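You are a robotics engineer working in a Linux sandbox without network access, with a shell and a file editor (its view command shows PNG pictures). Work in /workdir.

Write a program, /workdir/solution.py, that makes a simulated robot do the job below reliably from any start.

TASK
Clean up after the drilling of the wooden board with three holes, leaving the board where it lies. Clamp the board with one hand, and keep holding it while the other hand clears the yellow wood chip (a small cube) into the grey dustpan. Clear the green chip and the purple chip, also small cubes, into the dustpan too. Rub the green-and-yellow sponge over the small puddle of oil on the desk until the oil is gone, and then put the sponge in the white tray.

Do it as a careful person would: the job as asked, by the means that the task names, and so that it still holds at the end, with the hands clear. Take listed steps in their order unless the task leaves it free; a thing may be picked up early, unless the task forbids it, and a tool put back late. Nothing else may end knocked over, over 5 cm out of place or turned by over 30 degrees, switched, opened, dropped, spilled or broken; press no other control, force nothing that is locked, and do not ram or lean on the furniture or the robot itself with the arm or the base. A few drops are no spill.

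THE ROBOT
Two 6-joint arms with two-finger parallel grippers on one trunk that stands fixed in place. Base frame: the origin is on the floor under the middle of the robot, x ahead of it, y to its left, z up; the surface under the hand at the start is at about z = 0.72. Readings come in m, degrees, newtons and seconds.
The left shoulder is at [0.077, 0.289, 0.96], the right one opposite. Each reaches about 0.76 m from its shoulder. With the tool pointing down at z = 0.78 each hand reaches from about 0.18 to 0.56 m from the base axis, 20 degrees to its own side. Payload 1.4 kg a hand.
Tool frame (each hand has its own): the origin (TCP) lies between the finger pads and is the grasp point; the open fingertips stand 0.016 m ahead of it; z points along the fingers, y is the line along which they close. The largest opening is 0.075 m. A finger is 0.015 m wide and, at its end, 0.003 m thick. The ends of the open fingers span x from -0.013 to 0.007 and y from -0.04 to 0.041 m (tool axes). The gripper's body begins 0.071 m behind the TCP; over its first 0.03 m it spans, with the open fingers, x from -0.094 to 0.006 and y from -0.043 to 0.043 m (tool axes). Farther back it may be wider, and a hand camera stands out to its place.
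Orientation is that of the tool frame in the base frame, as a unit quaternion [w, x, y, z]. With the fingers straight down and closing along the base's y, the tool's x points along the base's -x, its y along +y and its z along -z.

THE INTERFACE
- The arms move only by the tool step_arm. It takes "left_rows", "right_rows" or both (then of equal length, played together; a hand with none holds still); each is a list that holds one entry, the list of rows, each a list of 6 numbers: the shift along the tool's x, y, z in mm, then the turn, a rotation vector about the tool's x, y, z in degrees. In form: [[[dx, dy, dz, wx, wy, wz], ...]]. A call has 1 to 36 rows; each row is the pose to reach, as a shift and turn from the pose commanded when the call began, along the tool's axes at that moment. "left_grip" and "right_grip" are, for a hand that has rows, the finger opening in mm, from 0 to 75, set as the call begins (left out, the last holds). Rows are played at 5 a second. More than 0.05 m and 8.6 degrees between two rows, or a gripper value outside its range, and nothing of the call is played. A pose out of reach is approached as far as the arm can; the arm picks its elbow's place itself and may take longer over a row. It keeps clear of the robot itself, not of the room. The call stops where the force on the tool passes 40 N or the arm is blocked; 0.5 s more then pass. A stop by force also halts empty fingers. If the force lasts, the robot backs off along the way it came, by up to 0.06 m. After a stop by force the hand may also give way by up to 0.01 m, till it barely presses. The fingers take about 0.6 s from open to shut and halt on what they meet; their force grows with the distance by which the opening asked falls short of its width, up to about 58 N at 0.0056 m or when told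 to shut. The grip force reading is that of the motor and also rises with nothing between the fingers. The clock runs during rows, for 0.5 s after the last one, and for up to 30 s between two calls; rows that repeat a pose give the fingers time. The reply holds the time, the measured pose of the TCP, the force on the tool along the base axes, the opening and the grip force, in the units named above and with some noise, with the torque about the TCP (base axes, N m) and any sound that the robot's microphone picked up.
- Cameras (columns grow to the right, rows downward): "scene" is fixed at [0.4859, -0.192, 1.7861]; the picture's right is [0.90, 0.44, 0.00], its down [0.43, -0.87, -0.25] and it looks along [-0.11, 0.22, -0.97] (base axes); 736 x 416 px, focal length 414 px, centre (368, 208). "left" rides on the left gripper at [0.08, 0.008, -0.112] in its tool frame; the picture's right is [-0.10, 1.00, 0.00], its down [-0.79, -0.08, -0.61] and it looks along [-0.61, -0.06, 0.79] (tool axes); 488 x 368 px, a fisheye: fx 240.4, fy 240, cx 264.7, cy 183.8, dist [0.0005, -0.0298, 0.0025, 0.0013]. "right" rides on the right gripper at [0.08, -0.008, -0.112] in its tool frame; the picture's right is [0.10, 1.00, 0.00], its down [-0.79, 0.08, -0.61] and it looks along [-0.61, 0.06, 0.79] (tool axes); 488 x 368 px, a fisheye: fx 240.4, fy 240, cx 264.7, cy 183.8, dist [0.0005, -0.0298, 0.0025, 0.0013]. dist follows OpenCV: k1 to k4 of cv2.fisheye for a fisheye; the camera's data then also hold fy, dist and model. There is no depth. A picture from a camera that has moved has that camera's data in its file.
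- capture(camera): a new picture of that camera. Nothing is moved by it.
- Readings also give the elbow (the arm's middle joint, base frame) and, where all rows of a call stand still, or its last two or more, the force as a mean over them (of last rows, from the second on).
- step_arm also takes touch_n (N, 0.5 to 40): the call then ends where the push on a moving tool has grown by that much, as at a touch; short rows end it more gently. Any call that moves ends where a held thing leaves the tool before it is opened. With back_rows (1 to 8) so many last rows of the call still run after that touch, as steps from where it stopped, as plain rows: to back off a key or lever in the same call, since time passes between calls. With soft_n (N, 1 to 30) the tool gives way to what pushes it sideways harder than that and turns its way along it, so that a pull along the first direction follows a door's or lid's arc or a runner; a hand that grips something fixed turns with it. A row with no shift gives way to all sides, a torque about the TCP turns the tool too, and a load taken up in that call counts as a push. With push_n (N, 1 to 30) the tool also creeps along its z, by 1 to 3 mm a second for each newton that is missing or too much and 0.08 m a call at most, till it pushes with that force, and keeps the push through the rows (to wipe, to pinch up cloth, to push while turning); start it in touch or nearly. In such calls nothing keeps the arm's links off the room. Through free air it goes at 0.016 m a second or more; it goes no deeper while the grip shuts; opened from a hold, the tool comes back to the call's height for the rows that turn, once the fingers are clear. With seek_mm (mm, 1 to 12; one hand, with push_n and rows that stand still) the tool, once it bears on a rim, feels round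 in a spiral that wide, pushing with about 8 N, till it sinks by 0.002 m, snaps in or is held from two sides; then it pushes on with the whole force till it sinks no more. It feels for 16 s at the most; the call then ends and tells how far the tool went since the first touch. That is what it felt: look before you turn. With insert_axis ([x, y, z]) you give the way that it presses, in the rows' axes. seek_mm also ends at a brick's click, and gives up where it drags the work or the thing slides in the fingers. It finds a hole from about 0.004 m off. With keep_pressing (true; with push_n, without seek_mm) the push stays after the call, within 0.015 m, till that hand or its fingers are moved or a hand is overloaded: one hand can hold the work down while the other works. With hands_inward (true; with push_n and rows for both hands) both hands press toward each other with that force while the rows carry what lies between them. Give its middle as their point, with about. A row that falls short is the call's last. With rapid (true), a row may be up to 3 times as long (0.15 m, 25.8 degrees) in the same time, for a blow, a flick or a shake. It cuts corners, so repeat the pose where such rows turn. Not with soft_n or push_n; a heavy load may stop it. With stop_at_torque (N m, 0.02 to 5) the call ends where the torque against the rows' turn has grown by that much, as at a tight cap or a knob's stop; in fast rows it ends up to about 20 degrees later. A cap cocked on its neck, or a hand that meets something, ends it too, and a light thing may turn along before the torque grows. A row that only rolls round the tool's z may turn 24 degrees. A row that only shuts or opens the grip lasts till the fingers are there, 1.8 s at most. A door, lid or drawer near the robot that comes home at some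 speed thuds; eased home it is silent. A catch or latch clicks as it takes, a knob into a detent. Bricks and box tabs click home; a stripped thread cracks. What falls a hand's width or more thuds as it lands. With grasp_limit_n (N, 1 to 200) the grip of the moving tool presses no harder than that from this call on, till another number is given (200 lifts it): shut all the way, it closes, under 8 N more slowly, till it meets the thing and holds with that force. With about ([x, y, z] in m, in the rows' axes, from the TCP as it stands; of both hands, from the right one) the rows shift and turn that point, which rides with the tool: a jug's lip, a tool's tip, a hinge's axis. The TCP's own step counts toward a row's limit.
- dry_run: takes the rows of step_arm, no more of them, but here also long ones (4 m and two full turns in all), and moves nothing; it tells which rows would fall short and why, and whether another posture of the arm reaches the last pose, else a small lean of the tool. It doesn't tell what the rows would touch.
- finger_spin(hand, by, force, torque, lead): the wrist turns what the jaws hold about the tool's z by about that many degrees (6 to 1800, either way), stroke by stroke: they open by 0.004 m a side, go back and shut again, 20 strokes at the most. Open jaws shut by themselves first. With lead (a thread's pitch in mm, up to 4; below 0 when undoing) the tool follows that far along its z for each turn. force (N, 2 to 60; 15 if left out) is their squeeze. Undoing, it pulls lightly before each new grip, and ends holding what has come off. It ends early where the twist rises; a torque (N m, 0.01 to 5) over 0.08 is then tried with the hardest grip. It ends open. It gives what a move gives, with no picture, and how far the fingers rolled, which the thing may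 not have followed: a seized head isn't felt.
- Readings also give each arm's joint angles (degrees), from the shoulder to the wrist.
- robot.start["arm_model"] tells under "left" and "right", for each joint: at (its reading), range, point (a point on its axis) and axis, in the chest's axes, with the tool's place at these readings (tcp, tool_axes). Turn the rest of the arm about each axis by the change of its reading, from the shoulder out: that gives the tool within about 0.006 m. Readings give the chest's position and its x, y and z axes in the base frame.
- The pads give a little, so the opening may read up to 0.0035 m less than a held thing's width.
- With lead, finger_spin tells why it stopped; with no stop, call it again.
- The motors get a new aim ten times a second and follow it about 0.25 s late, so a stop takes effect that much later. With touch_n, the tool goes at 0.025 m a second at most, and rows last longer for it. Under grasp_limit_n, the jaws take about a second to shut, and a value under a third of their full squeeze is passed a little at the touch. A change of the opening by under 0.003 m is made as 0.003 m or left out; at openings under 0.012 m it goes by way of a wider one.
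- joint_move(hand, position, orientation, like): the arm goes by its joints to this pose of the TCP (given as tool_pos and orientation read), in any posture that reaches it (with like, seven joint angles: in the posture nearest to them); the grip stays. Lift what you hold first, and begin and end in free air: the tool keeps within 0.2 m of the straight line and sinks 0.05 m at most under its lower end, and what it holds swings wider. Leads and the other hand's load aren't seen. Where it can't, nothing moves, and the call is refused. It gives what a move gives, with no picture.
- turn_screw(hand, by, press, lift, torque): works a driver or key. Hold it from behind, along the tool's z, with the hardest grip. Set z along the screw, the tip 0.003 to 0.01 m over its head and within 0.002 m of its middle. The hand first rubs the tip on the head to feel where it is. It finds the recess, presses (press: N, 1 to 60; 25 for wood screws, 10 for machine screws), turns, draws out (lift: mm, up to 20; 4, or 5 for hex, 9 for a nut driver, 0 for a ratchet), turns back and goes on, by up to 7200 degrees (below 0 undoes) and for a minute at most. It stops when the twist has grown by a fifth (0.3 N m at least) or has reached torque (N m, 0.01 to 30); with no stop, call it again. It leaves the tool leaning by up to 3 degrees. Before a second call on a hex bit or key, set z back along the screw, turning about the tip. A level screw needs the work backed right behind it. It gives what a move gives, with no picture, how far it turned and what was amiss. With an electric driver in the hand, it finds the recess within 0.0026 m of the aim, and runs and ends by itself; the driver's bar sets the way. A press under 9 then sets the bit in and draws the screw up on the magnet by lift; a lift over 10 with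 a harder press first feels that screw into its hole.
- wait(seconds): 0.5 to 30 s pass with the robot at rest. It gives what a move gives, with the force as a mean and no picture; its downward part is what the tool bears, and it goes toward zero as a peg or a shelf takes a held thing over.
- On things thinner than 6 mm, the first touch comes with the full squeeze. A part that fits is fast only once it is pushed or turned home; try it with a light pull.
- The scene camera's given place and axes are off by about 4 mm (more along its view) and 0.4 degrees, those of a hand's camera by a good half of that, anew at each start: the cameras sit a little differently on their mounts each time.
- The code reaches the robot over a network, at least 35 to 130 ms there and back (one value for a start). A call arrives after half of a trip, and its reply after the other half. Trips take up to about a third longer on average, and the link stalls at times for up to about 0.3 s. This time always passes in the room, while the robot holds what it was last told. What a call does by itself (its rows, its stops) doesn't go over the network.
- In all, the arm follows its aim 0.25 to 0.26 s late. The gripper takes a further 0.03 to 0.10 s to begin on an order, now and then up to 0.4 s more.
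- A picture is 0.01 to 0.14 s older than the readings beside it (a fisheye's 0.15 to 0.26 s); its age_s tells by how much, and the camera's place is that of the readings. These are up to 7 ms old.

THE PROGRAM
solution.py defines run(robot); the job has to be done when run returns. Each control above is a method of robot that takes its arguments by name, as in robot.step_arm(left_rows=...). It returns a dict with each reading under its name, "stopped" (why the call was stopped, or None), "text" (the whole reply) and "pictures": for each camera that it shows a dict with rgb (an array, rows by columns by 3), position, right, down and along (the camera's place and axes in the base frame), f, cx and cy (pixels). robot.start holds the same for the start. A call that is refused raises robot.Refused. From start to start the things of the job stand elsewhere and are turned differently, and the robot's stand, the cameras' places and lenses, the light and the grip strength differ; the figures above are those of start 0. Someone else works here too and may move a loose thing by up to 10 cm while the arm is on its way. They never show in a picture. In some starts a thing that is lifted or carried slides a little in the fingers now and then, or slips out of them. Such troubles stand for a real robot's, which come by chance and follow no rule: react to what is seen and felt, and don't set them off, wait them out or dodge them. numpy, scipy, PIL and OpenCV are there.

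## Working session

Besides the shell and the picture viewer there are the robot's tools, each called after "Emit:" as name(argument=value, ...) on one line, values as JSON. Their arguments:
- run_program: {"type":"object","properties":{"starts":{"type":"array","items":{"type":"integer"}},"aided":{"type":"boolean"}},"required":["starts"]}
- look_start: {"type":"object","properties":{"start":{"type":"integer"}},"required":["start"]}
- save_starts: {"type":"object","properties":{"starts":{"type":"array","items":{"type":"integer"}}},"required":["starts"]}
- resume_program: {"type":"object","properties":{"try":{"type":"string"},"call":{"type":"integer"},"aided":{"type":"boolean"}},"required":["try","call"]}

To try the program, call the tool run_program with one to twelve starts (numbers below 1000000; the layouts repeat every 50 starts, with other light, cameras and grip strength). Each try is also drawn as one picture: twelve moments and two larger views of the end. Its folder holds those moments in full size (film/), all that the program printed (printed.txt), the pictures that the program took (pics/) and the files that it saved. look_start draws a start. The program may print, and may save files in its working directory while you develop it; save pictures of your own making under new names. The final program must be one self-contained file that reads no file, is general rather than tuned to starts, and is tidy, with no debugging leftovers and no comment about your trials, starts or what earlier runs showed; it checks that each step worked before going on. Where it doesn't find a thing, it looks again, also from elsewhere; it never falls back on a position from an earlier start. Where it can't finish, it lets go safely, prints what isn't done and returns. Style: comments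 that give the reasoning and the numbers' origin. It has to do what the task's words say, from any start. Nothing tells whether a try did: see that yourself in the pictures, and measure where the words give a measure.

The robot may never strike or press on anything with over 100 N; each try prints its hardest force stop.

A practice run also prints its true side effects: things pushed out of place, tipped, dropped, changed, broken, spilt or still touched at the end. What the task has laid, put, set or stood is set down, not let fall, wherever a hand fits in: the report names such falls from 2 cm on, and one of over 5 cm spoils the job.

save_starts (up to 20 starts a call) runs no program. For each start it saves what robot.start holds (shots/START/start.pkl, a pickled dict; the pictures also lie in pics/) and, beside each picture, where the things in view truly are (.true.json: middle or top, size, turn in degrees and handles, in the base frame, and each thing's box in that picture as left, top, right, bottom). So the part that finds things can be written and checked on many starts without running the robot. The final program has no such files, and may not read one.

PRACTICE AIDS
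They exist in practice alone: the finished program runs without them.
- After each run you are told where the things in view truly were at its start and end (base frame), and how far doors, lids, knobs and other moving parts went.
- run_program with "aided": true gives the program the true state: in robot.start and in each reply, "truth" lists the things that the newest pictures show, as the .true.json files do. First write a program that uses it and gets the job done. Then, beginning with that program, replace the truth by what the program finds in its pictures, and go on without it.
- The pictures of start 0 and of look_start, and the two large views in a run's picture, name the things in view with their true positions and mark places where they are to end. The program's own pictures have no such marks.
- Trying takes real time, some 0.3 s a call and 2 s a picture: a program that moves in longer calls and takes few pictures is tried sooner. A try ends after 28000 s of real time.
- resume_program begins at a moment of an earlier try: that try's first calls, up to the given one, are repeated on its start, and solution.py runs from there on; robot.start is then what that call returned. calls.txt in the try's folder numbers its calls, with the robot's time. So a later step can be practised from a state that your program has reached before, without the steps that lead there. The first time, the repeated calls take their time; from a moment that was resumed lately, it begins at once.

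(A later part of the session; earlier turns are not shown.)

```bash
cd /workdir && sed -n 1,620p solution.py
```

```text
"""Cleans up after the drilling: three chips go into the dustpan, the yellow one while the other hand clamps
the board; then the oil is rubbed off with the sponge, and the sponge is put in the tray.

The scene camera finds the things by colour and outline. Each way of taking, holding and putting them gets a
cost for its risk, and the cheapest is carried out, steered by the hand's own camera. After a setback
(a thing moved, missed or lost) the desk is looked at anew and the step is planned again.
Lengths are in m, and poses are 4 by 4 matrices in the base frame.
"""
import collections
import itertools

import cv2
import numpy as np
from scipy.spatial.transform import Rotation

# ---------------------------------------------------------------- geometry

DESK = 0.72                                   # height of the desk top
UP = np.array([0.0, 0.0, 1.0])


def turn(axis, angle):
    """Rotation matrices about axis 0, 1 or 2; the angle may be an array."""
    angle = np.asarray(angle, float)
    i, j = (axis + 1) % 3, (axis + 2) % 3
    R = np.zeros(angle.shape + (3, 3))
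    R[..., axis, axis] = 1
    R[..., i, i] = R[..., j, j] = np.cos(angle)
    R[..., j, i] = np.sin(angle)
    R[..., i, j] = -np.sin(angle)
    return R


def pose(p, R):
    p = np.asarray(p, float)
    T = np.zeros(np.broadcast_shapes(p.shape[:-1], R.shape[:-2]) + (4, 4))
    T[..., :3, :3], T[..., :3, 3], T[..., 3, 3] = R, p, 1
    return T


def inv(T):
    return pose(-T[:3, :3].T @ T[:3, 3], T[:3, :3].T)


def apply(T, points):
    return np.asarray(points, float) @ T[:3, :3].T + T[:3, 3]


def shifted(T, by):
    return pose(T[..., :3, 3] + by, T[..., :3, :3])


def rotvec(R):
    return Rotation.from_matrix(R).as_rotvec()


def apart(A, B):
    """Distance (m) and angle (degrees) between two poses."""
    return np.linalg.norm(A[:3, 3] - B[:3, 3]), np.degrees(np.linalg.norm(rotvec(A[:3, :3].T @ B[:3, :3])))


def line(A, B, step=0.01, turn_step=3.0):
    """Poses on the straight way from A to B, without A."""
    distance, angle = apart(A, B)
    n = max(1, int(np.ceil(max(distance / step, angle / turn_step))))
    s = np.arange(1, n + 1)[:, None] / n
    R = A[:3, :3] @ Rotation.from_rotvec(s * rotvec(A[:3, :3].T @ B[:3, :3])).as_matrix()
    return list(pose(A[:3, 3] + s * (B[:3, 3] - A[:3, 3]), R))


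def tool_rot(heading, lean=0.0, cant=0.0):
    """Tool orientation (degrees). All zero: fingers down, camera on the robot's side. lean tips
    the fingers towards the heading, which lowers the camera; cant tips the line of closing."""
    heading, lean, cant = np.radians(heading), np.radians(lean), np.radians(cant)
    return turn(2, heading) @ turn(0, cant) @ turn(1, -lean) @ np.diag([-1.0, 1.0, -1.0])


def placed(place):
    """A thing's place is (x, y, height of its foot, yaw in radians)."""
    return pose(place[:3], turn(2, place[3]))


def grid(*axes):
    """All combinations of the given values, one array for each axis."""
    return np.array(list(itertools.product(*axes)), float).T


# ---------------------------------------------------------------- the arm
# Link lengths (m) and joint ranges as robot.start["arm_model"] gives them. The six angles are:
# swivel, shoulder, elbow, wrist pitch, wrist yaw, roll.

UPPER, FORE, WRIST = 0.264, np.array([0.245, 0, 0.06]), 0.074
HAND = np.array([0.1663, 0, -0.044])          # from the wrist to the TCP
FLANGE = np.array([[0.0, 0, 1], [0, 1, 0], [-1, 0, 0]])
# Some degrees inside the stops. The elbow keeps 11 degrees from straight: nearer, the hand can't be steered.
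LIMIT = np.radians([[-140, -85, 25, -85, -80, -114], [140, 115, 170, 85, 80, 114]])


def frames(arm, q):
    """Poses of upper arm, forearm, wrist link and tool."""
    q = np.moveaxis(np.asarray(q, float), -1, 0)
    R1 = turn(2, q[0])
    R2 = R1 @ turn(1, q[1])
    R3 = R2 @ turn(1, q[2] - np.pi / 2)
    R4 = R3 @ turn(1, q[3])
    R6 = R4 @ turn(2, q[4]) @ turn(0, q[5])
    shoulder = arm.foot + R1 @ [0.02, 0, 0]
    elbow = shoulder + R2 @ [0, 0, UPPER]
    wrist = elbow + R3 @ FORE
    return pose(shoulder, R2), pose(elbow, R3), pose(wrist, R4), pose(wrist + R4 @ [WRIST, 0, 0] + R6 @ HAND, R6 @ FLANGE)


def joints(arm, T):
    """The angles for a tool pose. Out of reach, the elbow comes out 5 degrees from straight, beyond its limit."""
    R6 = T[..., :3, :3] @ FLANGE.T
    w = T[..., :3, 3] - R6 @ HAND - arm.foot
    swivel = np.arctan2(w[..., 1], w[..., 0])
    M = turn(2, -swivel) @ R6
    pitch = np.arctan2(-M[..., 2, 0], M[..., 0, 0])
    r = np.hypot(w[..., 0], w[..., 1]) - 0.02 - WRIST * np.cos(pitch)
    z = w[..., 2] + WRIST * np.sin(pitch)
    fore = np.linalg.norm(FORE)
    bend = np.arccos(np.clip((r * r + z * z - UPPER ** 2 - fore ** 2) / (2 * UPPER * fore), -1, 0.996))
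    shoulder = np.arctan2(r, z) - np.arctan2(fore * np.sin(bend), UPPER + fore * np.cos(bend))
    elbow = bend + np.arctan2(FORE[2], FORE[0])
    return np.stack([swivel, shoulder, elbow, pitch - (shoulder + elbow - np.pi / 2),
                     np.arcsin(np.clip(M[..., 1, 0], -1, 1)), np.arctan2(-M[..., 1, 2], M[..., 1, 1])], -1)


def slack(q):
    """Degrees from the nearest end of a joint's range; below 0 the pose is out of reach."""
    return np.degrees(np.minimum(q - LIMIT[0], LIMIT[1] - q).min(-1))


def spare(q):
    """How much farther the arm could reach, in m."""
    return (UPPER + np.linalg.norm(FORE)) * (1 - np.cos((q[..., 2] - np.arctan2(FORE[2], FORE[0])) / 2))


def friction(arm, T):
    """By how much each joint stops short of its command, as measured with small steps to and fro.
    The shoulder's share grows with the reach."""
    return np.radians([0.2, 0.2 + 1.07 * np.linalg.norm(T[:2, 3] - arm.foot[:2]), 0.25, 0.2, 0.25, 0.3])


def push_lead(arm, q, force):
    """By how much each joint has to be commanded ahead for the TCP to push straight down with this force.
    The stiffnesses (N m per radian) come from the force readings against a known lead."""
    height = frames(arm, q + 1e-4 * np.eye(7, 6))[3][:, 2, 3]
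    return force * (height[6] - height[:6]) / 1e-4 / np.array([80, 80, 80, 10, 10, 10])


# The arm's bulk as balls (x, y, z, radius) in the frames above, after the gripper's given
# measures and the arm's outline in the pictures. The first three of a finger are its tip.
FINGER = np.array([[-0.003, 0.002, 0.009, 0.007], [0, 0.003, -0.003, 0.007], [-0.015, 0.003, -0.003, 0.007]]
                  + [[x, 0.006, -0.018, 0.009] for x in (-0.002, -0.019, -0.035)]
                  + [[x, 0.009, -0.036, 0.012] for x in (-0.005, -0.028, -0.051)]
                  + [[x, 0.012, -0.056, 0.014] for x in (-0.006, -0.032, -0.058, -0.083)])
BODY = ([[x, y, -0.074, 0.017] for x in (-0.009, -0.044, -0.079) for y in (-0.032, 0, 0.032)]
        + [[-0.044, 0, z, 0.033] for z in (-0.1, -0.125, -0.15, -0.175)] + [[-0.085, 0, -0.098, 0.018]]
        + [[x, 0, -0.116, 0.009] for x in (0, 0.02, 0.04, 0.06)])                # the camera's stalk
LINKS = (np.array([[0, 0, z, 0.045] for z in (0, 0.06, 0.12, 0.18)]),
         np.array([[0, 0, 0, 0.055], [0.01, 0, 0.05, 0.05]] + [[x, 0, 0.04, 0.05] for x in (0.06, 0.11, 0.16, 0.205)]),
         np.array([[0, 0, 0, 0.048], [0.04, 0, 0.02, 0.036], [0.074, 0, 0.058, 0.044]]))


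def carried(T, balls):
    """Balls given in the frames T, in the base frame."""
    P = balls[:, :3] @ np.swapaxes(T[..., :3, :3], -1, -2) + T[..., None, :3, 3]
    return np.concatenate([P, np.broadcast_to(balls[:, 3:], P.shape[:-1] + (1,))], -1)


def moved_by(balls, shift):
    return balls + np.insert(shift, 3, 0, axis=-1)


def hand_balls(arm, opening):
    finger = FINGER + [0, opening / 2, 0, 0]
    return np.vstack([finger, finger * [1, -1, 1, 1], BODY, [0.087, 0.008 * arm.side, -0.121, 0.017]])


def arm_balls(arm, q, tool_balls):
    parts = [carried(T, balls) for T, balls in zip(frames(arm, q), LINKS + (tool_balls,))]
    return np.concatenate(parts[::-1], -2)


def gaps(A, B):
    """The free room between each of the n arms A and each of the m arms B, as an n by m array."""
    A, b = A.astype(np.float32), B.astype(np.float32).reshape(-1, 4)
    squares = (b[:, :3] ** 2).sum(1)
    out = np.empty((len(A), len(B)))
    for i, a in enumerate(A):
        d = np.sqrt(np.maximum((a[:, :3] ** 2).sum(1)[:, None] + squares - 2 * a[:, :3] @ b[:, :3].T, 0))
        out[i] = ((d - a[:, 3:]).min(0) - b[:, 3]).reshape(len(B), -1).min(1)
    return out


# ---------------------------------------------------------------- the things' shapes
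# All in the thing's own frame (origin under its middle), measured in the cameras' pictures.

CHIPS = ("yellow", "green", "purple")
CHIP = 0.03                                   # edge of a chip
BOARD = (0.064, 0.2, 0.026)
SPONGE = (0.09, 0.06, 0.032)
STANDING = {"sponge on its side": (0.09, 0.032, 0.06), "sponge on its end": (0.06, 0.032, 0.09)}     # as a fall may leave it
PAN_FLOOR, TRAY_FLOOR = 0.005, 0.004
SQUARE_HOLE, ROUND_HOLE, OBLONG_HOLE = -0.07, -0.014, 0.054    # along the board; all 0.034 wide


def corners(x, y, z0, z1):
    return grid((-x / 2, x / 2), (-y / 2, y / 2), (z0, z1)).T


def rounded(x, y, r, z):
    a = np.radians([0, 45, 90])
    quarter = np.c_[x / 2 - r + r * np.cos(a), y / 2 - r + r * np.sin(a), [z] * 3]
    return np.vstack([quarter * [i, j, 1] for i in (1, -1) for j in (1, -1)])


def ring(points):
    return np.stack([points, np.roll(points, -1, 0)], 1)


def board_rims():
    """The rims of the holes, and for each piece of rim the middle of its hole. The square one comes last."""
    a = np.radians(np.arange(0, 360, 30))
    square = np.array([[-1, -1, 0], [1, -1, 0], [1, 1, 0], [-1, 1, 0]])
    circle = 0.0174 * np.c_[np.cos(a), np.sin(a), 0 * a]
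    middles = np.array([[0, y, BOARD[2]] for y in [OBLONG_HOLE] * 4 + [ROUND_HOLE] * 12 + [SQUARE_HOLE] * 4])
    return np.vstack([ring(square * [0.017, 0.032, 0]), ring(circle), ring(square * 0.017)]) + middles[:, None], middles


RIMS = board_rims()
HULL = {name: corners(CHIP, CHIP, 0, CHIP) for name in CHIPS}
HULL["board"] = corners(BOARD[0], BOARD[1], 0, BOARD[2])
HULL["sponge"] = np.vstack([rounded(0.092, 0.062, 0.007, z) for z in (0.026, 0.032)])   # its green layer
HULL["foam"] = np.vstack([rounded(0.09, 0.06, 0.007, z) for z in (0.006, 0.032)])       # its yellow layer, if it lies upside down
HULL["tray"] = rounded(0.169, 0.119, 0.015, 0.032)               # its rim; the walls mirror the wood
HULL["pan"] = np.array([[x, y, z] for y in (-0.121, 0.121)       # the lip is at +x, the handle at -x
                        for x, z in ((-0.082, 0), (-0.08, 0.051), (0, 0.043), (0.132, 0.002))])
# The point that a thing's patch of colour is centred on, and that patch's area from above.
PATCH = {name: ((0, 0, CHIP / 2), 0.0011) for name in CHIPS}
PATCH.update(board=((0, OBLONG_HOLE, BOARD[2]), 0.0021), sponge=((0, 0, 0.03), 0.0057), foam=((0, 0, 0.025), 0.0065),
             tray=((0, 0, 0.02), 0.018), pan=((0, 0, 0.01), 0.038))
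SYMMETRY = dict({name: 90 for name in CHIPS}, board=360, pan=360, sponge=180, foam=180, tray=180)
# The mix of red, green and blue that is higher inside a thing's outline than on the desk.
CONTRAST = dict(yellow=(0.2, 0.85, -1), green=(-1, 0, 0), purple=(0, -1, 0), sponge=(-1.3, 1, 0), foam=(0, 1, -1),
                tray=(-0.7, 0, 0.7), pan=(-1, 0, 0.2), board=(0, -1, 0))
for posture, size in STANDING.items():        # both of its layers show
    HULL[posture], PATCH[posture] = corners(*size[:2], 0, size[2]), ((0, 0, size[2] / 2), 0.004)
    SYMMETRY[posture], CONTRAST[posture] = 180, (-1, 2, -1)
ALIKE = dict(yellow=["sponge"], green=["sponge"], sponge=["green"], foam=["yellow"])
PUDDLE_AREA, PUDDLE_RADIUS = 0.0016, 0.045    # what a puddle measures; 7 mm more than it reaches
WORK_AREA = np.array([[0.12, -0.5], [0.92, 0.5]])              # about what the two arms reach
WINDOW = np.ones((5, 5), np.uint8)            # the pixels over which a sharp edge is blurred


def outline(name, place, eye, covered=True):
    """A thing's edges as seen from eye, in its own frame, and for each a point on its inner side."""
    if name == "board":                       # wood on wood: only the holes stand out, unless a chip covers one
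        return [part[:-4] if covered else part for part in RIMS]
    V = HULL[name]
    d = V - apply(inv(placed(place)), eye)
    z = d.mean(0) / np.linalg.norm(d.mean(0))
    across = np.linalg.svd(z[None])[2][1:]
    flat = d @ across.T / np.maximum(d @ z, 1e-3)[:, None]
    order = cv2.convexHull(flat.astype(np.float32), returnPoints=False)[:, 0]
    return ring(V[order]), np.tile(V.mean(0), (len(order), 1))


def surface(things, name, xy):
    """Height of what the named thing rests on at xy."""
    for base, low, high, top in (("board", (-0.032, -0.1), (0.032, 0.1), BOARD[2]),
                                 ("pan", (-0.08, -0.12), (0.1, 0.12), PAN_FLOOR),
                                 ("tray", (-0.073, -0.048), (0.073, 0.048), TRAY_FLOOR)):
        if name not in ("board", "pan", "tray") and base in things:
            p = apply(inv(placed(things[base])), [xy[0], xy[1], 0])[:2]
            if within(p, (low, high)):
                return DESK + top
    return DESK


# ---------------------------------------------------------------- seeing

def sample(image, uv):
    uv = np.asarray(uv, np.float32)
    flat = uv.reshape(len(uv), -1, 2)
    out = cv2.remap(image, flat, None, cv2.INTER_LINEAR, borderMode=cv2.BORDER_REPLICATE)
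    return out.reshape(uv.shape[:-1] + image.shape[2:])


def contours(mask, least):
    """The outlines of those patches that are at least so many pixels thick."""
    mask = cv2.morphologyEx(mask.astype(np.uint8), cv2.MORPH_OPEN, np.ones((least, least), np.uint8))
    return cv2.findContours(mask, cv2.RETR_EXTERNAL, cv2.CHAIN_APPROX_NONE)[0]


def within(points, bounds):
    return np.all(points > bounds[0]) and np.all(points < bounds[1])


def camera_pose(picture):
    u, _, vt = np.linalg.svd(np.stack([picture["right"], picture["down"], picture["along"]], 1))
    return pose(picture["position"], u @ vt)


class View:
    """One picture. Colours are taken relative to the desk's, which undoes light and colour cast."""

    def __init__(self, picture, arms=(), error=0.0, mount=None, opening=0.0, desk=None):
        self.rgb = np.asarray(picture["rgb"])
        self.T = shifted(camera_pose(picture), error)
        self.f = np.array([picture["f"], picture.get("fy", picture["f"])], float)
        self.c = np.array([picture["cx"], picture["cy"]], float)
        self.k = np.array(picture["dist"], float) if picture.get("model") == "fisheye" else None
        self.tool = None if mount is None else self.T @ inv(mount)
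        self.doubt = 10 if mount is None else 54                 # px; a hand is off by up to 6 degrees and 25 mm
        self.covered = True                   # whether the yellow chip may lie on the board's square hole
        image = cv2.GaussianBlur(self.rgb.astype(np.float32), (0, 0), 0.8) + 2
        self.open = np.zeros(image.shape[:2], np.float32)        # 1 where the desk can be seen
< truncated lines 321-390 >
...         edge = np.linspace([-0.008, side * opening / 2, 0.012], [-0.032, side * opening / 2, -0.02], 20) + shifts
            behind, finger = (sample(self.image, self.project(edge + [0, side * d, 0], mount))[..., 1] for d in (-0.001, 0.001))
            step = np.clip(behind - finger, 0, 1).mean(1)
            if step.max() > 0.15:
                found.append(shifts[step.argmax(), 0])
        return np.mean(found or [np.zeros(3)], 0)

    def colour(self, name):
        """The pixels that have the thing's colour. The limits lie about halfway to the desk's."""
        light, red, blue = self.light, self.red, self.blue
        if name == "purple":
            return (red > 0.45) & (blue > 0.6) & (light + red > -1.7)
        if name in ("green", "sponge"):
            return (red < -0.5) & (light > -1.9)
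        if name == "yellow":                  # in the shade, lit by the desk, wood is nearly as yellow
            return (blue < -0.8 + np.clip(1.75 * light, -0.7, 0)) & (np.abs(red - 0.1) < 0.22) & (light > -1.3)
        if name == "foam":
            return (self.tint < -0.3 + 0.6 * np.minimum(light, 0)) & (np.abs(red) < 0.25) & (light > -1.3)
        if name in STANDING:
            return self.colour("sponge") | self.colour("foam")
        if name == "board":                   # a hole: wood, darker than all within a hole's width
            width = int(0.05 * self.f[0] / (self.T[2, 3] - DESK)) | 1
            around = cv2.morphologyEx(light, cv2.MORPH_CLOSE, cv2.getStructuringElement(cv2.MORPH_ELLIPSE, (width, width)))
            return (light < around - 0.2) & (blue < 0.15) & (red > 0)
        return self.pale & (red < 0) & (light > -0.9)            # the pan's and the tray's grey

    def patches(self, name):
        """Middles of the patches of colour that are about the thing's size."""
        anchor, area = PATCH[name]
        found = []
        for contour in contours(self.colour(name) * self.open, 3):
            points = self.on_plane(contour[:, 0], DESK + anchor[2])
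            m = cv2.moments((points[:, :2] * 1000).astype(np.float32))
            if 0.2 < m["m00"] * 1e-6 / area < (4 if name in CHIPS else 2):
                xy = np.array([m["m10"], m["m01"]]) / m["m00"] / 1000
                if within(xy, WORK_AREA):
                    found.append(self.project([xy[0], xy[1], DESK + anchor[2]]))
        return found

    def edge_samples(self, name, place, T=None):
        """Points along the outline: in the thing's frame, in the picture, and their outward normals."""
        T = self.T if T is None else T
        at = placed(place)
        edges, inner = outline(name, place, T[:3, 3], self.covered)
        ends = self.project(apply(at, edges), T)
        counts = np.clip(np.linalg.norm(ends[:, 1] - ends[:, 0], axis=1) / 3, 1, 12).astype(int)
        k = np.repeat(np.arange(len(edges)), counts)
        along = edges[k, 1] - edges[k, 0]
        P = edges[k, 0] + np.concatenate([0.1 + 0.8 * (np.arange(n) + 0.5) / n for n in counts])[:, None] * along
        uv = self.project(apply(at, P), T)
        t = self.project(apply(at, P + 0.01 * along), T) - uv
        N = np.c_[t[:, 1], -t[:, 0]] / np.maximum(np.linalg.norm(t, axis=1, keepdims=True), 1e-9)
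        inward = self.project(apply(at, P + 0.01 * (inner[k] - P)), T) - uv
        return P, uv, N * -np.sign((inward * N).sum(1))[:, None]

    def match(self, name, guesses, span):
        """Slides the outline of each guessed place by up to span pixels; gives the best score, place and shift."""
        if name == "board":
            inside = -np.clip(self.light, -1.2, 0.4) / 0.25
        elif name == "pan":                   # grey, or the black of its lip and shaded walls
            inside = self.pale | (self.light < -1.1)
        else:
            inside = self.colour(name)
        blur = 1.0 if self.tool is None else 1.8                 # a hand's unknown tilt distorts the outline
        inside = cv2.GaussianBlur(inside.astype(np.float32), (0, 0), blur)
        steps = np.linspace(-span, span, 2 * int(np.ceil(span / 2)) + 1)
        shifts = grid(steps, steps).T[:, None]
        best = (-1.0, None, None)
        for place in guesses:
            at = placed(place)
            _, uv, N = self.edge_samples(name, place)
            seen = sample(self.open, uv + shifts)
            step = np.clip(sample(inside, uv - 2.5 * blur * N + shifts) - sample(inside, uv + 2.5 * blur * N + shifts), -0.3, 1)
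            score = (step * seen).sum(1) / np.maximum(seen.sum(1), 0.4 * len(uv))
            if name == "pan":                 # its outline is nearly square: the black lip tells the front
                lip, floor = (sample(self.light, self.project(apply(at, grid([x], (-0.08, -0.04, 0, 0.04, 0.08), [0.004]).T)) + shifts)
                              for x in (0.11, 0.06))
                score = 0.7 * score + 0.3 * np.clip(floor - lip, 0, 1).mean(1)
            score -= 0.04 * np.linalg.norm(shifts[:, 0], axis=1) / span      # no sliding along a half-hidden outline
            i = score.argmax()
            if score[i] > best[0]:
                best = (score[i], place, shifts[i, 0])
        return best

    def edges_near(self, name, place, T, reach):
        """For each point of the outline the sharpest step of colour within reach pixels across it."""
        P, uv, N = self.edge_samples(name, place, T)
        steps = np.arange(-reach - 1, reach + 1.01, 0.5)
        profile = sample(self.image, uv[:, None] + steps[:, None] * N[:, None]) @ np.array(CONTRAST[name])
        drop, at = profile[:, :-4] - profile[:, 4:], steps[2:-2]
        i = np.clip((drop * np.exp(-0.5 * (at / reach) ** 2)).argmax(1), 1, len(at) - 2)
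        a, b, c = (drop[np.arange(len(drop)), i + j] for j in (-1, 0, 1))
        offset = at[i] + 0.5 * np.clip(0.5 * (a - c) / np.minimum(a - 2 * b + c, -1e-6), -1, 1)
        seen = sample(self.open, uv) > 0.99
        return P, uv + offset[:, None] * N, N, seen * np.clip((b - 0.03) / 0.07, 0, 1), seen

    def fit(self, name, place, shift):
        """Fits the thing's place to its edges. A hand's true height and tilt differ from the readings
        by some mm and degrees, so they are fitted too. Gives the share of the outline that fits,
        the place, and the true pose of the camera."""
        pivot = (self.T if self.tool is None else self.tool)[:3, 3]
        spread = np.r_[0.05, 0.05, 0.5, (0.009, 0.045, 0.045) if self.tool is not None else (1e-6,) * 3]

        def unpack(x):
            R = Rotation.from_rotvec([x[4], x[5], 0]).as_matrix()
            camera = pose(pivot + R @ (self.T[:3, 3] - pivot) + x[3] * UP, R @ self.T[:3, :3])
            return place + [x[0], x[1], 0, x[2]], camera

        def miss(x):
            at, camera = unpack(x)
            return ((self.project(apply(placed(at), P), camera) - uv) * N).sum(1)

        def solve(x, weight, outlier):
            for _ in range(3):
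                r = miss(x)
                J = np.stack([(miss(x + e) - r) / 1e-5 for e in np.eye(6) * 1e-5], 1)
                w = weight / (1 + (r / outlier) ** 2) ** 2 / 1.5 ** 2              # edges are good to 1.5 px
                x = x - np.linalg.solve(J.T @ (J * w[:, None]) + np.diag(spread ** -2.0), J.T @ (w * r) + x / spread ** 2)
            return x

        P, uv, N = self.edge_samples(name, place)
        uv = uv + shift
        x = solve(np.zeros(6), 0.1 * sample(self.open, uv) + 0.01, np.inf)         # first the outline as it was matched
        for reach in (10, 8, 6, 4, 2.5, 2.5) if self.tool is not None else (3, 2.5, 2):
            P, uv, N, weight, seen = self.edges_near(name, *unpack(x), reach)
            x = solve(x, weight, 0.35 * reach)
        share = (weight * (np.abs(miss(x)) < 1.3)).sum() / max(seen.sum(), 0.4 * len(seen))
        return (share, *unpack(x))

    def find(self, name, things, expected=None, least=0.0):
        """Looks for a thing: all over the picture, or round the place where it is expected.
        Gives its place, the camera's true pose and a rating, or None. A find rates up to 2.5, a little more
        where expected, and has to rate least."""
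        anchor = np.array(PATCH[name][0])
        self.covered = "yellow" not in things or things["yellow"][2] == DESK + BOARD[2]
        found = []

        def judge(score, place, shift, trust=0.0):
            if score > 0.45:
                share, place, camera = self.fit(name, place, shift)
                # A hand may see a thing beside what it is known to lie on.
                afloat = abs(place[2] - surface(things, name, place[:2])) > 0.01 and not (trust and self.tool is not None)
                # A corner of the sponge has the colours of two of the chips: neither may lie where the other is known to.
                pairs = [(things[other], place) if name in CHIPS else (place, things[other])
                         for other in ALIKE.get(name, ()) if other in things]
                mixed_up = any(np.all(np.abs(apply(inv(placed(sponge)), chip[:3])) < (0.05, 0.035, 1)) for sponge, chip in pairs)
                astray = expected is not None and np.linalg.norm(place[:2] - expected[:2]) > 0.15    # it is moved by 0.1 m at most
                if share > 0.45 and not (afloat or mixed_up or astray):
                    in_view = sample(self.open, self.edge_samples(name, place, camera)[1]).mean()
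                    found.append((place, camera, score + share + 0.5 * in_view + trust))

        if expected is not None:
            judge(*self.match(name, [expected + [0, 0, 0, a] for a in np.radians([-8, -4, 0, 4, 8])], self.doubt), trust=0.25)
        if not found or found[0][2] < 2.35:
            for uv in self.patches(name):
                z = surface(things, name, self.on_plane(uv, DESK + BOARD[2] + anchor[2]))
                if z != DESK + BOARD[2]:
                    z = surface(things, name, self.on_plane(uv, DESK + anchor[2]))
                middle = self.on_plane(uv, z + anchor[2])
                yaws = np.radians(np.arange(0, SYMMETRY[name], 6))
                guesses = [np.r_[(middle - turn(2, yaw) @ anchor)[:2], z, yaw] for yaw in yaws]
                span = {"pan": 0.04, "tray": 0.025}.get(name, 0.012) * self.f[0] / np.linalg.norm(middle - self.T[:3, 3])
                judge(*self.match(name, guesses, span))
        if name == "sponge" and not found:
            return self.find("foam", things, expected, least=1.9)
        return max((entry for entry in found if entry[2] >= least), key=lambda entry: entry[2], default=None)

    def overhang(self, tray):
        """If the sponge leans on the tray's white rim: the middle of the covered part, and that of the sponge.
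        The rim is 7 mm wide; it is probed every 5 mm along its length, on three lines 2 mm apart."""
        along, across = np.arange(-14, 15) * 0.005, np.arange(-9, 10) * 0.005
        rim = np.vstack([grid(along, (-0.056, 0.056), [0.032]).T, grid((-0.08, 0.08), across, [0.032]).T])
        uv = self.project(apply(placed(tray), rim[:, None] * [[s, s, 1] for s in (0.965, 1, 1.035)]))
        sponge = (self.colour("sponge") | self.colour("foam")) * self.open
        close = cv2.dilate(sponge, np.ones((5, 5), np.uint8))                      # its colour fades at its edge
        covered = rim[(sample(close * self.open, uv).min(1) > 0.5) & (sample(self.pale * self.open, uv).max(1) < 0.5)]
        if len(covered) < 3:
            return None
        point = apply(placed(tray), covered.mean(0))
        near = point + grid(*[np.arange(-20, 21) * 0.004] * 2, [0]).T
        return point, np.average(near, 0, sample(sponge, self.project(near)) + 1e-9)

    def bare(self, things):
        """The pixels of the desk that neither an arm nor a known thing covers."""
        parts = contours((self.wood() & (self.light > -0.5)) * self.open, 7)      # the floor is brown too, but darker
        largest = max(map(cv2.contourArea, parts), default=0)
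        mask = np.ones(self.open.shape, np.uint8)
        if largest:
            cv2.fillConvexPoly(mask, cv2.convexHull(np.vstack([c for c in parts if cv2.contourArea(c) > largest / 10])), 0)
        for name, place in things.items():
            for V in [HULL[name]] + [corners(sx, sy, 0, top) + [x, y, 0] for x, y, sx, sy, top in BOXES[name]]:
                V = apply(placed(place), V + 0.007 * np.sign(V - V.mean(0)))
                cv2.fillConvexPoly(mask, cv2.convexHull(self.project(V).round().astype(np.int32)), 1)
        return (self.open > 0) & (mask == 0)

    def wood(self):
        return (np.abs(self.red - 0.08) < 0.25) & (self.blue > -0.8) & ~self.pale & (self.light > -1)

    def on_desk(self, contour):
        return self.on_plane(contour[:, 0], DESK)[:, :2].astype(np.float32)

    def oil(self, things):
        """The middle of the puddle, or None. Oil takes a third of the blue out of the wood's colour,
        and a glare may cover all of it but a thin rim. Shade and the light thrown by yellow things
        look much the same, but only oil has a sharp rim with dry wood round most of it."""
        bare = self.bare(things)
        size = 0.05 * self.f[0] / (self.T[2, 3] - DESK)
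        desk = bare & (np.abs(self.red - 0.05) < 0.28) & (self.blue > -0.9) & (self.blue < 0.6) & (self.light > -1)
        wet = np.zeros_like(desk)
        for _ in range(2):                    # compared with the dry wood round about
            dry = (desk & ~wet).astype(np.float32)
            light, tint = (values - cv2.GaussianBlur(values * dry, (0, 0), size) / (cv2.GaussianBlur(dry, (0, 0), size) + 1e-6)
                           for values in (self.light, self.tint))
            glare = bare & (light > 0.05) & (light + tint > 0.2) & (self.blue > 0.1)
            wet = glare | desk & (tint < -0.15) & (np.abs(light) < 0.3)
        dry = (desk & ~wet & (np.abs(light) < 0.25)).astype(np.float32)
        deepest = cv2.erode(self.tint, WINDOW)
        sharp = cv2.morphologyEx(self.tint + light * glare, cv2.MORPH_GRADIENT, WINDOW) > 0.15
        best = (0.5, None)                    # the share of the outline that is such a rim
        for contour in contours(cv2.morphologyEx(wet.astype(np.uint8), cv2.MORPH_CLOSE, WINDOW), 3):
            points = self.on_desk(contour)
            if PUDDLE_AREA / 2 < cv2.contourArea(points) < 3 * PUDDLE_AREA and within(points, WORK_AREA):
                (u, v), outward = contour[:, 0].T, contour[:, 0] - contour.mean(0)
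                outside = contour[:, 0] + 5 * outward / np.linalg.norm(outward, axis=1, keepdims=True)
                rim = sharp[v, u] & (sample(dry, outside) == 1) & (sample(self.tint, outside) > deepest[v, u] + 0.08)
                if rim.mean() > best[0]:
                    best = (rim.mean(), (points[rim].min(0) + points[rim].max(0)) / 2)
        return best[1]

    def stains(self, things, middle):
        """The points near middle where the tint changes sharply, as at the rim of what is left of a puddle.
```

Emit:
run_program(starts=[1321,1323,1326,1327,1330,1332,1334,1336,1338,1340,1342,1345])

```text
start 1321: the program ran to its end; ended at 245 s after 129 calls; force stops 0; side effects: none; picture: runs/075_start1321/film.png
truly, at the start (base frame, m): fitting board middle [0.48, -0.04, 0.733], turned 180.0 degrees; yellow block middle [0.48, 0.03, 0.761], turned -135.0 degrees; dustpan top [0.534, 0.237, 0.725], turned 5.0 degrees; green block middle [0.407, 0.023, 0.735], turned -177.0 degrees; purple block middle [0.591, 0.009, 0.735], turned -83.0 degrees; sponge middle [0.619, -0.164, 0.736]; tray top [0.393, -0.234, 0.724], turned 175.0 degrees; sorting tray middle [0.393, -0.234, 0.736], turned 175.0 degrees; dustpan middle [0.496, 0.234, 0.752], turned 5.0 degrees
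truly, at the end (base frame, m): fitting board middle [0.478, -0.04, 0.733], turned -180.0 degrees; yellow block middle [0.533, 0.241, 0.739], turned -120.0 degrees; dustpan top [0.534, 0.238, 0.725], turned 5.0 degrees; green block middle [0.535, 0.178, 0.739], turned -120.0 degrees; purple block middle [0.522, 0.309, 0.739], turned -17.0 degrees; sponge middle [0.4, -0.235, 0.74]; tray top [0.394, -0.234, 0.724], turned 175.0 degrees; USB cable middle [0.311, 0.66, 0.722]; USB cable connector middle [0.316, 0.67, 0.723], turned 0.0 degrees; USB cable connector middle [0.257, 0.718, 0.723], turned 180.0 degrees; sorting tray middle [0.394, -0.234, 0.736], turned 175.0 degrees; ream of paper middle [0.62, 0.57, 0.746], turned 170.0 degrees; dustpan middle [0.496, 0.235, 0.752], turned 5.0 degrees
The job is done.

start 1323: the program ran to its end; ended at 248 s after 133 calls; force stops 0; side effects: none; picture: runs/075_start1323/film.png
truly, at the start (base frame, m): fitting board middle [0.505, -0.07, 0.733], turned 89.0 degrees; yellow block middle [0.575, -0.072, 0.761], turned 134.0 degrees; dustpan top [0.381, 0.282, 0.725], turned 179.0 degrees; green block middle [0.297, 0.095, 0.735], turned 179.0 degrees; purple block middle [0.564, 0.054, 0.735], turned -9.0 degrees; sponge middle [0.452, -0.317, 0.736]; tray top [0.301, -0.288, 0.724], turned 100.0 degrees; dustpan middle [0.419, 0.282, 0.752], turned 179.0 degrees; sorting tray middle [0.301, -0.288, 0.736], turned 100.0 degrees; eraser middle [0.7, -0.05, 0.726], turned 180.0 degrees
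truly, at the end (base frame, m): fitting board middle [0.504, -0.071, 0.733], turned 88.0 degrees; yellow block middle [0.377, 0.287, 0.739], turned 137.0 degrees; dustpan top [0.379, 0.283, 0.725], turned 179.0 degrees; green block middle [0.378, 0.215, 0.739], turned -15.0 degrees; purple block middle [0.381, 0.345, 0.739], turned 91.0 degrees; sponge middle [0.302, -0.288, 0.74]; tray top [0.301, -0.288, 0.724], turned 100.0 degrees; sorting tray middle [0.301, -0.288, 0.736], turned 100.0 degrees; USB cable middle [0.261, 0.66, 0.722]; USB cable connector middle [0.266, 0.67, 0.723], turned 0.0 degrees; dustpan middle [0.417, 0.282, 0.752], turned 179.0 degrees; USB cable connector middle [0.207, 0.718, 0.723], turned 180.0 degrees; ream of paper middle [0.57, 0.57, 0.746], turned 170.0 degrees
truly, parts that move: top black filing cabinet drawer slides from 0 (shut) to 415 (open) mm: 0 at the start, 0 to 0 on the way, 0 at the end
The job is done.

start 1326: the program ran to its end; ended at 247 s after 131 calls; force stops 0; side effects: none; picture: runs/075_start1326/film.png
truly, at the start (base frame, m): fitting board middle [0.544, -0.066, 0.733], turned 98.0 degrees; yellow block middle [0.613, -0.056, 0.761], turned 143.0 degrees; dustpan top [0.589, 0.227, 0.725], turned -25.0 degrees; green block middle [0.359, 0.027, 0.735], turned -175.0 degrees; purple block middle [0.596, 0.026, 0.735], turned -103.0 degrees; sponge middle [0.517, -0.215, 0.736]; tray top [0.376, -0.238, 0.724], turned 103.0 degrees; sorting tray middle [0.376, -0.238, 0.736], turned 103.0 degrees; dustpan middle [0.555, 0.243, 0.752], turned -25.0 degrees
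truly, at the end (base frame, m): fitting board middle [0.543, -0.067, 0.733], turned 98.0 degrees; yellow block middle [0.593, 0.227, 0.739], turned -179.0 degrees; dustpan top [0.592, 0.227, 0.725], turned -25.0 degrees; green block middle [0.559, 0.169, 0.739], turned -59.0 degrees; purple block middle [0.596, 0.279, 0.739], turned -29.0 degrees; sponge middle [0.376, -0.241, 0.74]; tray top [0.376, -0.238, 0.724], turned 103.0 degrees; USB cable middle [0.311, 0.66, 0.722]; USB cable connector middle [0.316, 0.67, 0.723], turned 0.0 degrees; sorting tray middle [0.376, -0.238, 0.736], turned 103.0 degrees; USB cable connector middle [0.257, 0.718, 0.723], turned 180.0 degrees; ream of paper middle [0.62, 0.57, 0.746], turned 170.0 degrees
The job is done.

start 1327: the program ran to its end; ended at 300 s after 157 calls; force stops 0; side effects: none; picture: runs/075_start1327/film.png
truly, at the start (base frame, m): fitting board middle [0.613, -0.053, 0.733], turned -91.0 degrees; yellow block middle [0.543, -0.052, 0.761], turned -46.0 degrees; dustpan top [0.518, 0.274, 0.725], turned 7.0 degrees; green block middle [0.43, 0.057, 0.735], turned -43.0 degrees; purple block middle [0.741, 0.079, 0.735], turned -41.0 degrees; sponge middle [0.612, -0.142, 0.736]; tray top [0.45, -0.214, 0.724], turned 70.0 degrees; dustpan middle [0.481, 0.27, 0.752], turned 7.0 degrees; sorting tray middle [0.45, -0.214, 0.736], turned 70.0 degrees
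truly, at the end (base frame, m): fitting board middle [0.613, -0.054, 0.733], turned -92.0 degrees; yellow block middle [0.512, 0.267, 0.739], turned 46.0 degrees; dustpan top [0.518, 0.275, 0.725], turned 7.0 degrees; green block middle [0.527, 0.323, 0.739], turned 45.0 degrees; purple block middle [0.527, 0.22, 0.739], turned -89.0 degrees; sponge middle [0.453, -0.211, 0.74]; tray top [0.45, -0.214, 0.724], turned 70.0 degrees; USB cable middle [0.361, 0.71, 0.722]; USB cable connector middle [0.366, 0.719, 0.723], turned 0.0 degrees; USB cable connector middle [0.307, 0.768, 0.723], turned 180.0 degrees; sorting tray middle [0.45, -0.214, 0.736], turned 70.0 degrees; dustpan middle [0.481, 0.27, 0.752], turned 7.0 degrees
Setback: as the left hand sees the purple, it can't get there this way
The job is done.

start 1330: the program ran to its end; ended at 369 s after 194 calls; force stops 0; side effects: none; picture: runs/075_start1330/film.png
truly, at the start (base frame, m): fitting board middle [0.531, -0.065, 0.733], turned 2.0 degrees; yellow block middle [0.534, -0.135, 0.761], turned 47.0 degrees; dustpan top [0.68, 0.29, 0.725], turned 176.0 degrees; green block middle [0.369, 0.004, 0.735], turned 62.0 degrees; purple block middle [0.687, -0.106, 0.735], turned -129.0 degrees; sponge middle [0.633, -0.295, 0.736]; tray top [0.462, -0.288, 0.724], turned 107.0 degrees; sorting tray middle [0.462, -0.288, 0.736], turned 107.0 degrees
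truly, at the end (base frame, m): fitting board middle [0.531, -0.065, 0.733], turned 2.0 degrees; yellow block middle [0.663, 0.291, 0.739], turned 90.0 degrees; dustpan top [0.68, 0.29, 0.725], turned 176.0 degrees; green block middle [0.673, 0.228, 0.739], turned 72.0 degrees; purple block middle [0.68, 0.355, 0.739], turned -179.0 degrees; sponge middle [0.464, -0.293, 0.74]; tray top [0.462, -0.288, 0.724], turned 107.0 degrees; USB cable middle [0.361, 0.66, 0.722]; USB cable connector middle [0.366, 0.669, 0.723], turned 0.0 degrees; USB cable connector middle [0.307, 0.718, 0.723], turned 180.0 degrees; sorting tray middle [0.462, -0.288, 0.736], turned 107.0 degrees
truly, parts that move: pedestal top drawer slides from 0 (shut) to 400 (open) mm: 0 at the start, 0 to 0 on the way, 0 at the end; top black filing cabinet drawer slides from 0 (shut) to 415 (open) mm: 0 at the start, 0 to 0 on the way, 0 at the end
The job is done.

start 1332: the program ran to its end; ended at 278 s after 146 calls; force stops 0; side effects: none; picture: runs/075_start1332/film.png
truly, at the start (base frame, m): fitting board middle [0.521, -0.103, 0.733], turned 99.0 degrees; yellow block middle [0.59, -0.093, 0.761], turned 144.0 degrees; dustpan top [0.518, 0.236, 0.725], turned 168.0 degrees; green block middle [0.389, 0.024, 0.735], turned 97.0 degrees; purple block middle [0.593, -0.022, 0.735], turned 90.0 degrees; sponge middle [0.615, -0.275, 0.736]; tray top [0.358, -0.288, 0.724], turned -2.0 degrees; sorting tray middle [0.358, -0.288, 0.736], turned -2.0 degrees; dustpan middle [0.555, 0.228, 0.752], turned 168.0 degrees
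truly, at the end (base frame, m): fitting board middle [0.521, -0.103, 0.733], turned 98.0 degrees; yellow block middle [0.535, 0.238, 0.739], turned 89.0 degrees; dustpan top [0.53, 0.23, 0.725], turned 168.0 degrees; green block middle [0.517, 0.186, 0.739], turned 150.0 degrees; purple block middle [0.543, 0.288, 0.739], turned 150.0 degrees; sponge middle [0.365, -0.288, 0.74]; tray top [0.358, -0.288, 0.724], turned -2.0 degrees; sorting tray middle [0.358, -0.288, 0.736], turned -2.0 degrees; USB cable middle [0.311, 0.66, 0.722]; USB cable connector middle [0.316, 0.67, 0.723], turned 0.0 degrees; USB cable connector middle [0.257, 0.718, 0.723], turned 180.0 degrees; dustpan middle [0.567, 0.222, 0.752], turned 168.0 degrees; ream of paper middle [0.62, 0.57, 0.746], turned 170.0 degrees
truly, parts that move: pedestal top drawer slides from 0 (shut) to 400 (open) mm: 0 at the start, 0 to 0 on the way, 0 at the end; top black filing cabinet drawer slides from 0 (shut) to 415 (open) mm: 0 at the start, 0 to 0 on the way, 0 at the end
The job is done.

start 1334: the program ran to its end; ended at 242 s after 129 calls; force stops 0; side effects: none; picture: runs/075_start1334/film.png
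truly, at the start (base frame, m): fitting board middle [0.53, -0.04, 0.733], turned 180.0 degrees; yellow block middle [0.53, 0.03, 0.761], turned -135.0 degrees; dustpan top [0.589, 0.257, 0.725], turned -4.0 degrees; green block middle [0.359, 0.006, 0.735], turned 106.0 degrees; purple block middle [0.615, 0.013, 0.735], turned 105.0 degrees; sponge middle [0.588, -0.237, 0.736]; tray top [0.415, -0.279, 0.724], turned 90.0 degrees; sorting tray middle [0.415, -0.279, 0.736], turned 90.0 degrees; dustpan middle [0.551, 0.26, 0.752], turned -4.0 degrees
truly, at the end (base frame, m): fitting board middle [0.529, -0.039, 0.733], turned 180.0 degrees; yellow block middle [0.589, 0.255, 0.739], turned -59.0 degrees; dustpan top [0.589, 0.256, 0.725], turned -4.0 degrees; green block middle [0.575, 0.192, 0.739], turned 120.0 degrees; purple block middle [0.598, 0.33, 0.739], turned 88.0 degrees; sponge middle [0.416, -0.284, 0.74]; tray top [0.415, -0.279, 0.724], turned 90.0 degrees; USB cable middle [0.361, 0.66, 0.722]; sorting tray middle [0.415, -0.279, 0.736], turned 90.0 degrees
truly, parts that move: top black filing cabinet drawer slides from 0 (shut) to 415 (open) mm: 0 at the start, 0 to 0 on the way, 0 at the end
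The job is done.

start 1336: the program ran to its end; ended at 272 s after 140 calls; force stops 0; side effects: none; picture: runs/075_start1336/film.png
truly, at the start (base frame, m): fitting board middle [0.513, -0.011, 0.733], turned -91.0 degrees; yellow block middle [0.443, -0.01, 0.761], turned -46.0 degrees; dustpan top [0.624, 0.22, 0.725], turned -177.0 degrees; green block middle [0.42, 0.086, 0.735], turned 141.0 degrees; purple block middle [0.647, -0.006, 0.735], turned -34.0 degrees; sponge middle [0.614, -0.168, 0.736]; tray top [0.329, -0.291, 0.724], turned 173.0 degrees; sorting tray middle [0.329, -0.291, 0.736], turned 173.0 degrees; dustpan middle [0.662, 0.222, 0.752], turned -177.0 degrees
truly, at the end (base frame, m): fitting board middle [0.514, -0.013, 0.733], turned -89.0 degrees; yellow block middle [0.622, 0.217, 0.739], turned 15.0 degrees; dustpan top [0.624, 0.22, 0.725], turned -177.0 degrees; green block middle [0.609, 0.284, 0.739], turned -178.0 degrees; purple block middle [0.61, 0.154, 0.739], turned -6.0 degrees; sponge middle [0.334, -0.292, 0.74]; tray top [0.329, -0.291, 0.724], turned 173.0 degrees; sorting tray middle [0.329, -0.291, 0.736], turned 173.0 degrees; USB cable middle [0.311, 0.66, 0.722]; USB cable connector middle [0.316, 0.67, 0.723], turned 0.0 degrees; ream of paper middle [0.62, 0.57, 0.746], turned 170.0 degrees
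truly, parts that move: top black filing cabinet drawer slides from 0 (shut) to 415 (open) mm: 0 at the start, 0 to 0 on the way, 0 at the end
Setback: as the left hand sees the purple, it can't get there this way
The job is done.

start 1338: the program ran to its end; ended at 252 s after 131 calls; force stops 0; side effects: none; picture: runs/075_start1338/film.png
truly, at the start (base frame, m): fitting board middle [0.545, -0.097, 0.733], turned -120.0 degrees; yellow block middle [0.484, -0.062, 0.761], turned -75.0 degrees; dustpan top [0.493, 0.245, 0.725], turned 157.0 degrees; green block middle [0.279, 0.048, 0.735], turned 43.0 degrees; purple block middle [0.644, 0.016, 0.735], turned -163.0 degrees; sponge middle [0.604, -0.296, 0.736]; tray top [0.339, -0.258, 0.724], turned -173.0 degrees; sorting tray middle [0.339, -0.258, 0.736], turned -173.0 degrees; dustpan middle [0.527, 0.23, 0.752], turned 157.0 degrees
truly, at the end (base frame, m): fitting board middle [0.544, -0.096, 0.733], turned -120.0 degrees; yellow block middle [0.494, 0.242, 0.739], turned 75.0 degrees; dustpan top [0.494, 0.246, 0.725], turned 157.0 degrees; green block middle [0.474, 0.184, 0.739], turned -134.0 degrees; purple block middle [0.517, 0.299, 0.739], turned -137.0 degrees; sponge middle [0.345, -0.258, 0.74]; tray top [0.34, -0.258, 0.724], turned -173.0 degrees; USB cable middle [0.311, 0.66, 0.722]; USB cable connector middle [0.316, 0.67, 0.723], turned 0.0 degrees; sorting tray middle [0.34, -0.258, 0.736], turned -173.0 degrees; USB cable connector middle [0.257, 0.718, 0.723], turned 180.0 degrees; dustpan middle [0.529, 0.231, 0.752], turned 157.0 degrees; ream of paper middle [0.62, 0.57, 0.746], turned 170.0 degrees
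truly, parts that move: pedestal top drawer slides from 0 (shut) to 400 (open) mm: 0 at the start, 0 to 0 on the way, 0 at the end
The job is done.

start 1340: the program ran to its end; ended at 245 s after 133 calls; force stops 0; side effects: none; picture: runs/075_start1340/film.png
truly, at the start (base frame, m): fitting board middle [0.471, -0.018, 0.733], turned 8.0 degrees; yellow block middle [0.48, -0.088, 0.761], turned 53.0 degrees; dustpan top [0.441, 0.281, 0.725], turned -164.0 degrees; green block middle [0.34, 0.051, 0.735], turned -62.0 degrees; purple block middle [0.625, 0.033, 0.735], turned -176.0 degrees; sponge middle [0.608, -0.088, 0.736]; tray top [0.325, -0.248, 0.724], turned -30.0 degrees; sorting tray middle [0.325, -0.248, 0.736], turned -30.0 degrees; dustpan middle [0.478, 0.291, 0.752], turned -164.0 degrees
truly, at the end (base frame, m): fitting board middle [0.47, -0.017, 0.733], turned 7.0 degrees; yellow block middle [0.439, 0.281, 0.739], turned -179.0 degrees; dustpan top [0.443, 0.28, 0.725], turned -163.0 degrees; green block middle [0.463, 0.224, 0.739], turned -76.0 degrees; purple block middle [0.426, 0.341, 0.739], turned -122.0 degrees; sponge middle [0.328, -0.251, 0.74]; tray top [0.326, -0.248, 0.724], turned -30.0 degrees; sorting tray middle [0.326, -0.248, 0.736], turned -30.0 degrees; dustpan middle [0.479, 0.291, 0.752], turned -163.0 degrees; USB cable middle [0.311, 0.71, 0.722]; USB cable connector middle [0.316, 0.72, 0.723], turned 0.0 degrees; USB cable connector middle [0.257, 0.768, 0.723], turned 180.0 degrees; ream of paper middle [0.62, 0.62, 0.746], turned 170.0 degrees
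truly, parts that move: top black filing cabinet drawer slides from 0 (shut) to 415 (open) mm: 0 at the start, 0 to 0 on the way, 0 at the end
The job is done.

start 1342: the program ran to its end; ended at 240 s after 129 calls; force stops 0; side effects: none; picture: runs/075_start1342/film.png
truly, at the start (base frame, m): fitting board middle [0.48, -0.04, 0.733], turned 180.0 degrees; yellow block middle [0.48, 0.03, 0.761], turned -135.0 degrees; dustpan top [0.523, 0.207, 0.725], turned -90.0 degrees; green block middle [0.326, 0.044, 0.735], turned -135.0 degrees; purple block middle [0.603, 0.006, 0.735], turned 89.0 degrees; sponge middle [0.557, -0.248, 0.736]; tray top [0.324, -0.288, 0.724], turned 99.0 degrees; sorting tray middle [0.324, -0.288, 0.736], turned 99.0 degrees; dustpan middle [0.523, 0.245, 0.752], turned -90.0 degrees
truly, at the end (base frame, m): fitting board middle [0.48, -0.04, 0.733], turned -180.0 degrees; yellow block middle [0.52, 0.204, 0.739], turned -148.0 degrees; dustpan top [0.523, 0.207, 0.725], turned -90.0 degrees; green block middle [0.457, 0.215, 0.739], turned -30.0 degrees; purple block middle [0.581, 0.21, 0.739], turned 118.0 degrees; sponge middle [0.323, -0.285, 0.74]; tray top [0.324, -0.288, 0.724], turned 99.0 degrees; sorting tray middle [0.324, -0.288, 0.736], turned 99.0 degrees; USB cable middle [0.311, 0.66, 0.722]; USB cable connector middle [0.316, 0.67, 0.723], turned 0.0 degrees; ream of paper middle [0.62, 0.57, 0.746], turned 170.0 degrees
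truly, parts that move: top black filing cabinet drawer slides from 0 (shut) to 415 (open) mm: 0 at the start, 0 to 0 on the way, 0 at the end; pedestal top drawer slides from 0 (shut) to 400 (open) mm: 0 at the start, 0 to 0 on the way, 0 at the end
The job is done.

start 1345: the program ran to its end; ended at 251 s after 134 calls; force stops 0; side effects: none; picture: runs/075_start1345/film.png
truly, at the start (base frame, m): fitting board middle [0.549, -0.146, 0.733], turned 144.0 degrees; yellow block middle [0.59, -0.089, 0.761], turned -171.0 degrees; dustpan top [0.48, 0.2, 0.725], turned 0.0 degrees; green block middle [0.306, 0.02, 0.735], turned -93.0 degrees; purple block middle [0.626, 0.027, 0.735], turned -166.0 degrees; sponge middle [0.465, -0.33, 0.736]; tray top [0.314, -0.277, 0.724], turned -109.0 degrees; sorting tray middle [0.314, -0.277, 0.736], turned -109.0 degrees; dustpan middle [0.442, 0.2, 0.752], turned 0.0 degrees
truly, at the end (base frame, m): fitting board middle [0.549, -0.148, 0.733], turned 144.0 degrees; yellow block middle [0.48, 0.209, 0.739], turned 105.0 degrees; dustpan top [0.48, 0.2, 0.725], turned 0.0 degrees; green block middle [0.497, 0.156, 0.739], turned 75.0 degrees; purple block middle [0.481, 0.27, 0.739], turned 90.0 degrees; sponge middle [0.317, -0.274, 0.74]; tray top [0.314, -0.277, 0.724], turned -109.0 degrees; sorting tray middle [0.314, -0.277, 0.736], turned -109.0 degrees; USB cable middle [0.311, 0.66, 0.722]; dustpan middle [0.442, 0.2, 0.752], turned 0.0 degrees; ream of paper middle [0.62, 0.57, 0.746], turned 170.0 degrees
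truly, parts that move: top black filing cabinet drawer slides from 0 (shut) to 415 (open) mm: 0 at the start, 0 to 0 on the way, 0 at the end; pedestal top drawer slides from 0 (shut) to 400 (open) mm: 0 at the start, 0 to 0 on the way, 0 at the end
The job is done.
```

```bash
cd /workdir && export OMP_NUM_THREADS=1 OPENBLAS_NUM_THREADS=1; cat oilcheck.py; python oilcheck.py 075; ls v/oil.png
```

```text
"""oilcheck.py run_number : first and last scene picture round the puddle, and the last hand view"""
import sys,glob
for f in ('a_base','b_arm','c_vis','d_plan'): exec(open(f'src/{f}.py').read())
exec(open('dev.py').read())
ims=[]
for d in sorted(sum([glob.glob(f'runs/{r}*') for r in sys.argv[1:]],[])):
    n=int(d.split('start')[1]);fs=sorted(glob.glob(d+'/pics/*scene.png'))
    v=View(loadpic(fs[1]));th=true_things(n);o=v.oil(th)
    if o is None: o=pickle.load(open("oiltruth.pkl","rb"))[n%50];print("oil unseen",n)
    c=o;u,w=v.project([*c,DESK]).astype(int)
    for f in (fs[1],fs[-1]):
        im=np.ascontiguousarray(cv2.resize(loadpic(f)['rgb'][max(w-28,0):w+28,max(u-32,0):u+32],(160,140),interpolation=cv2.INTER_CUBIC))
        cv2.putText(im,str(n),(2,12),0,0.45,(255,0,0));ims.append(im)
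mont(ims,'v/oil.png',8,1)
v/oil.png
```

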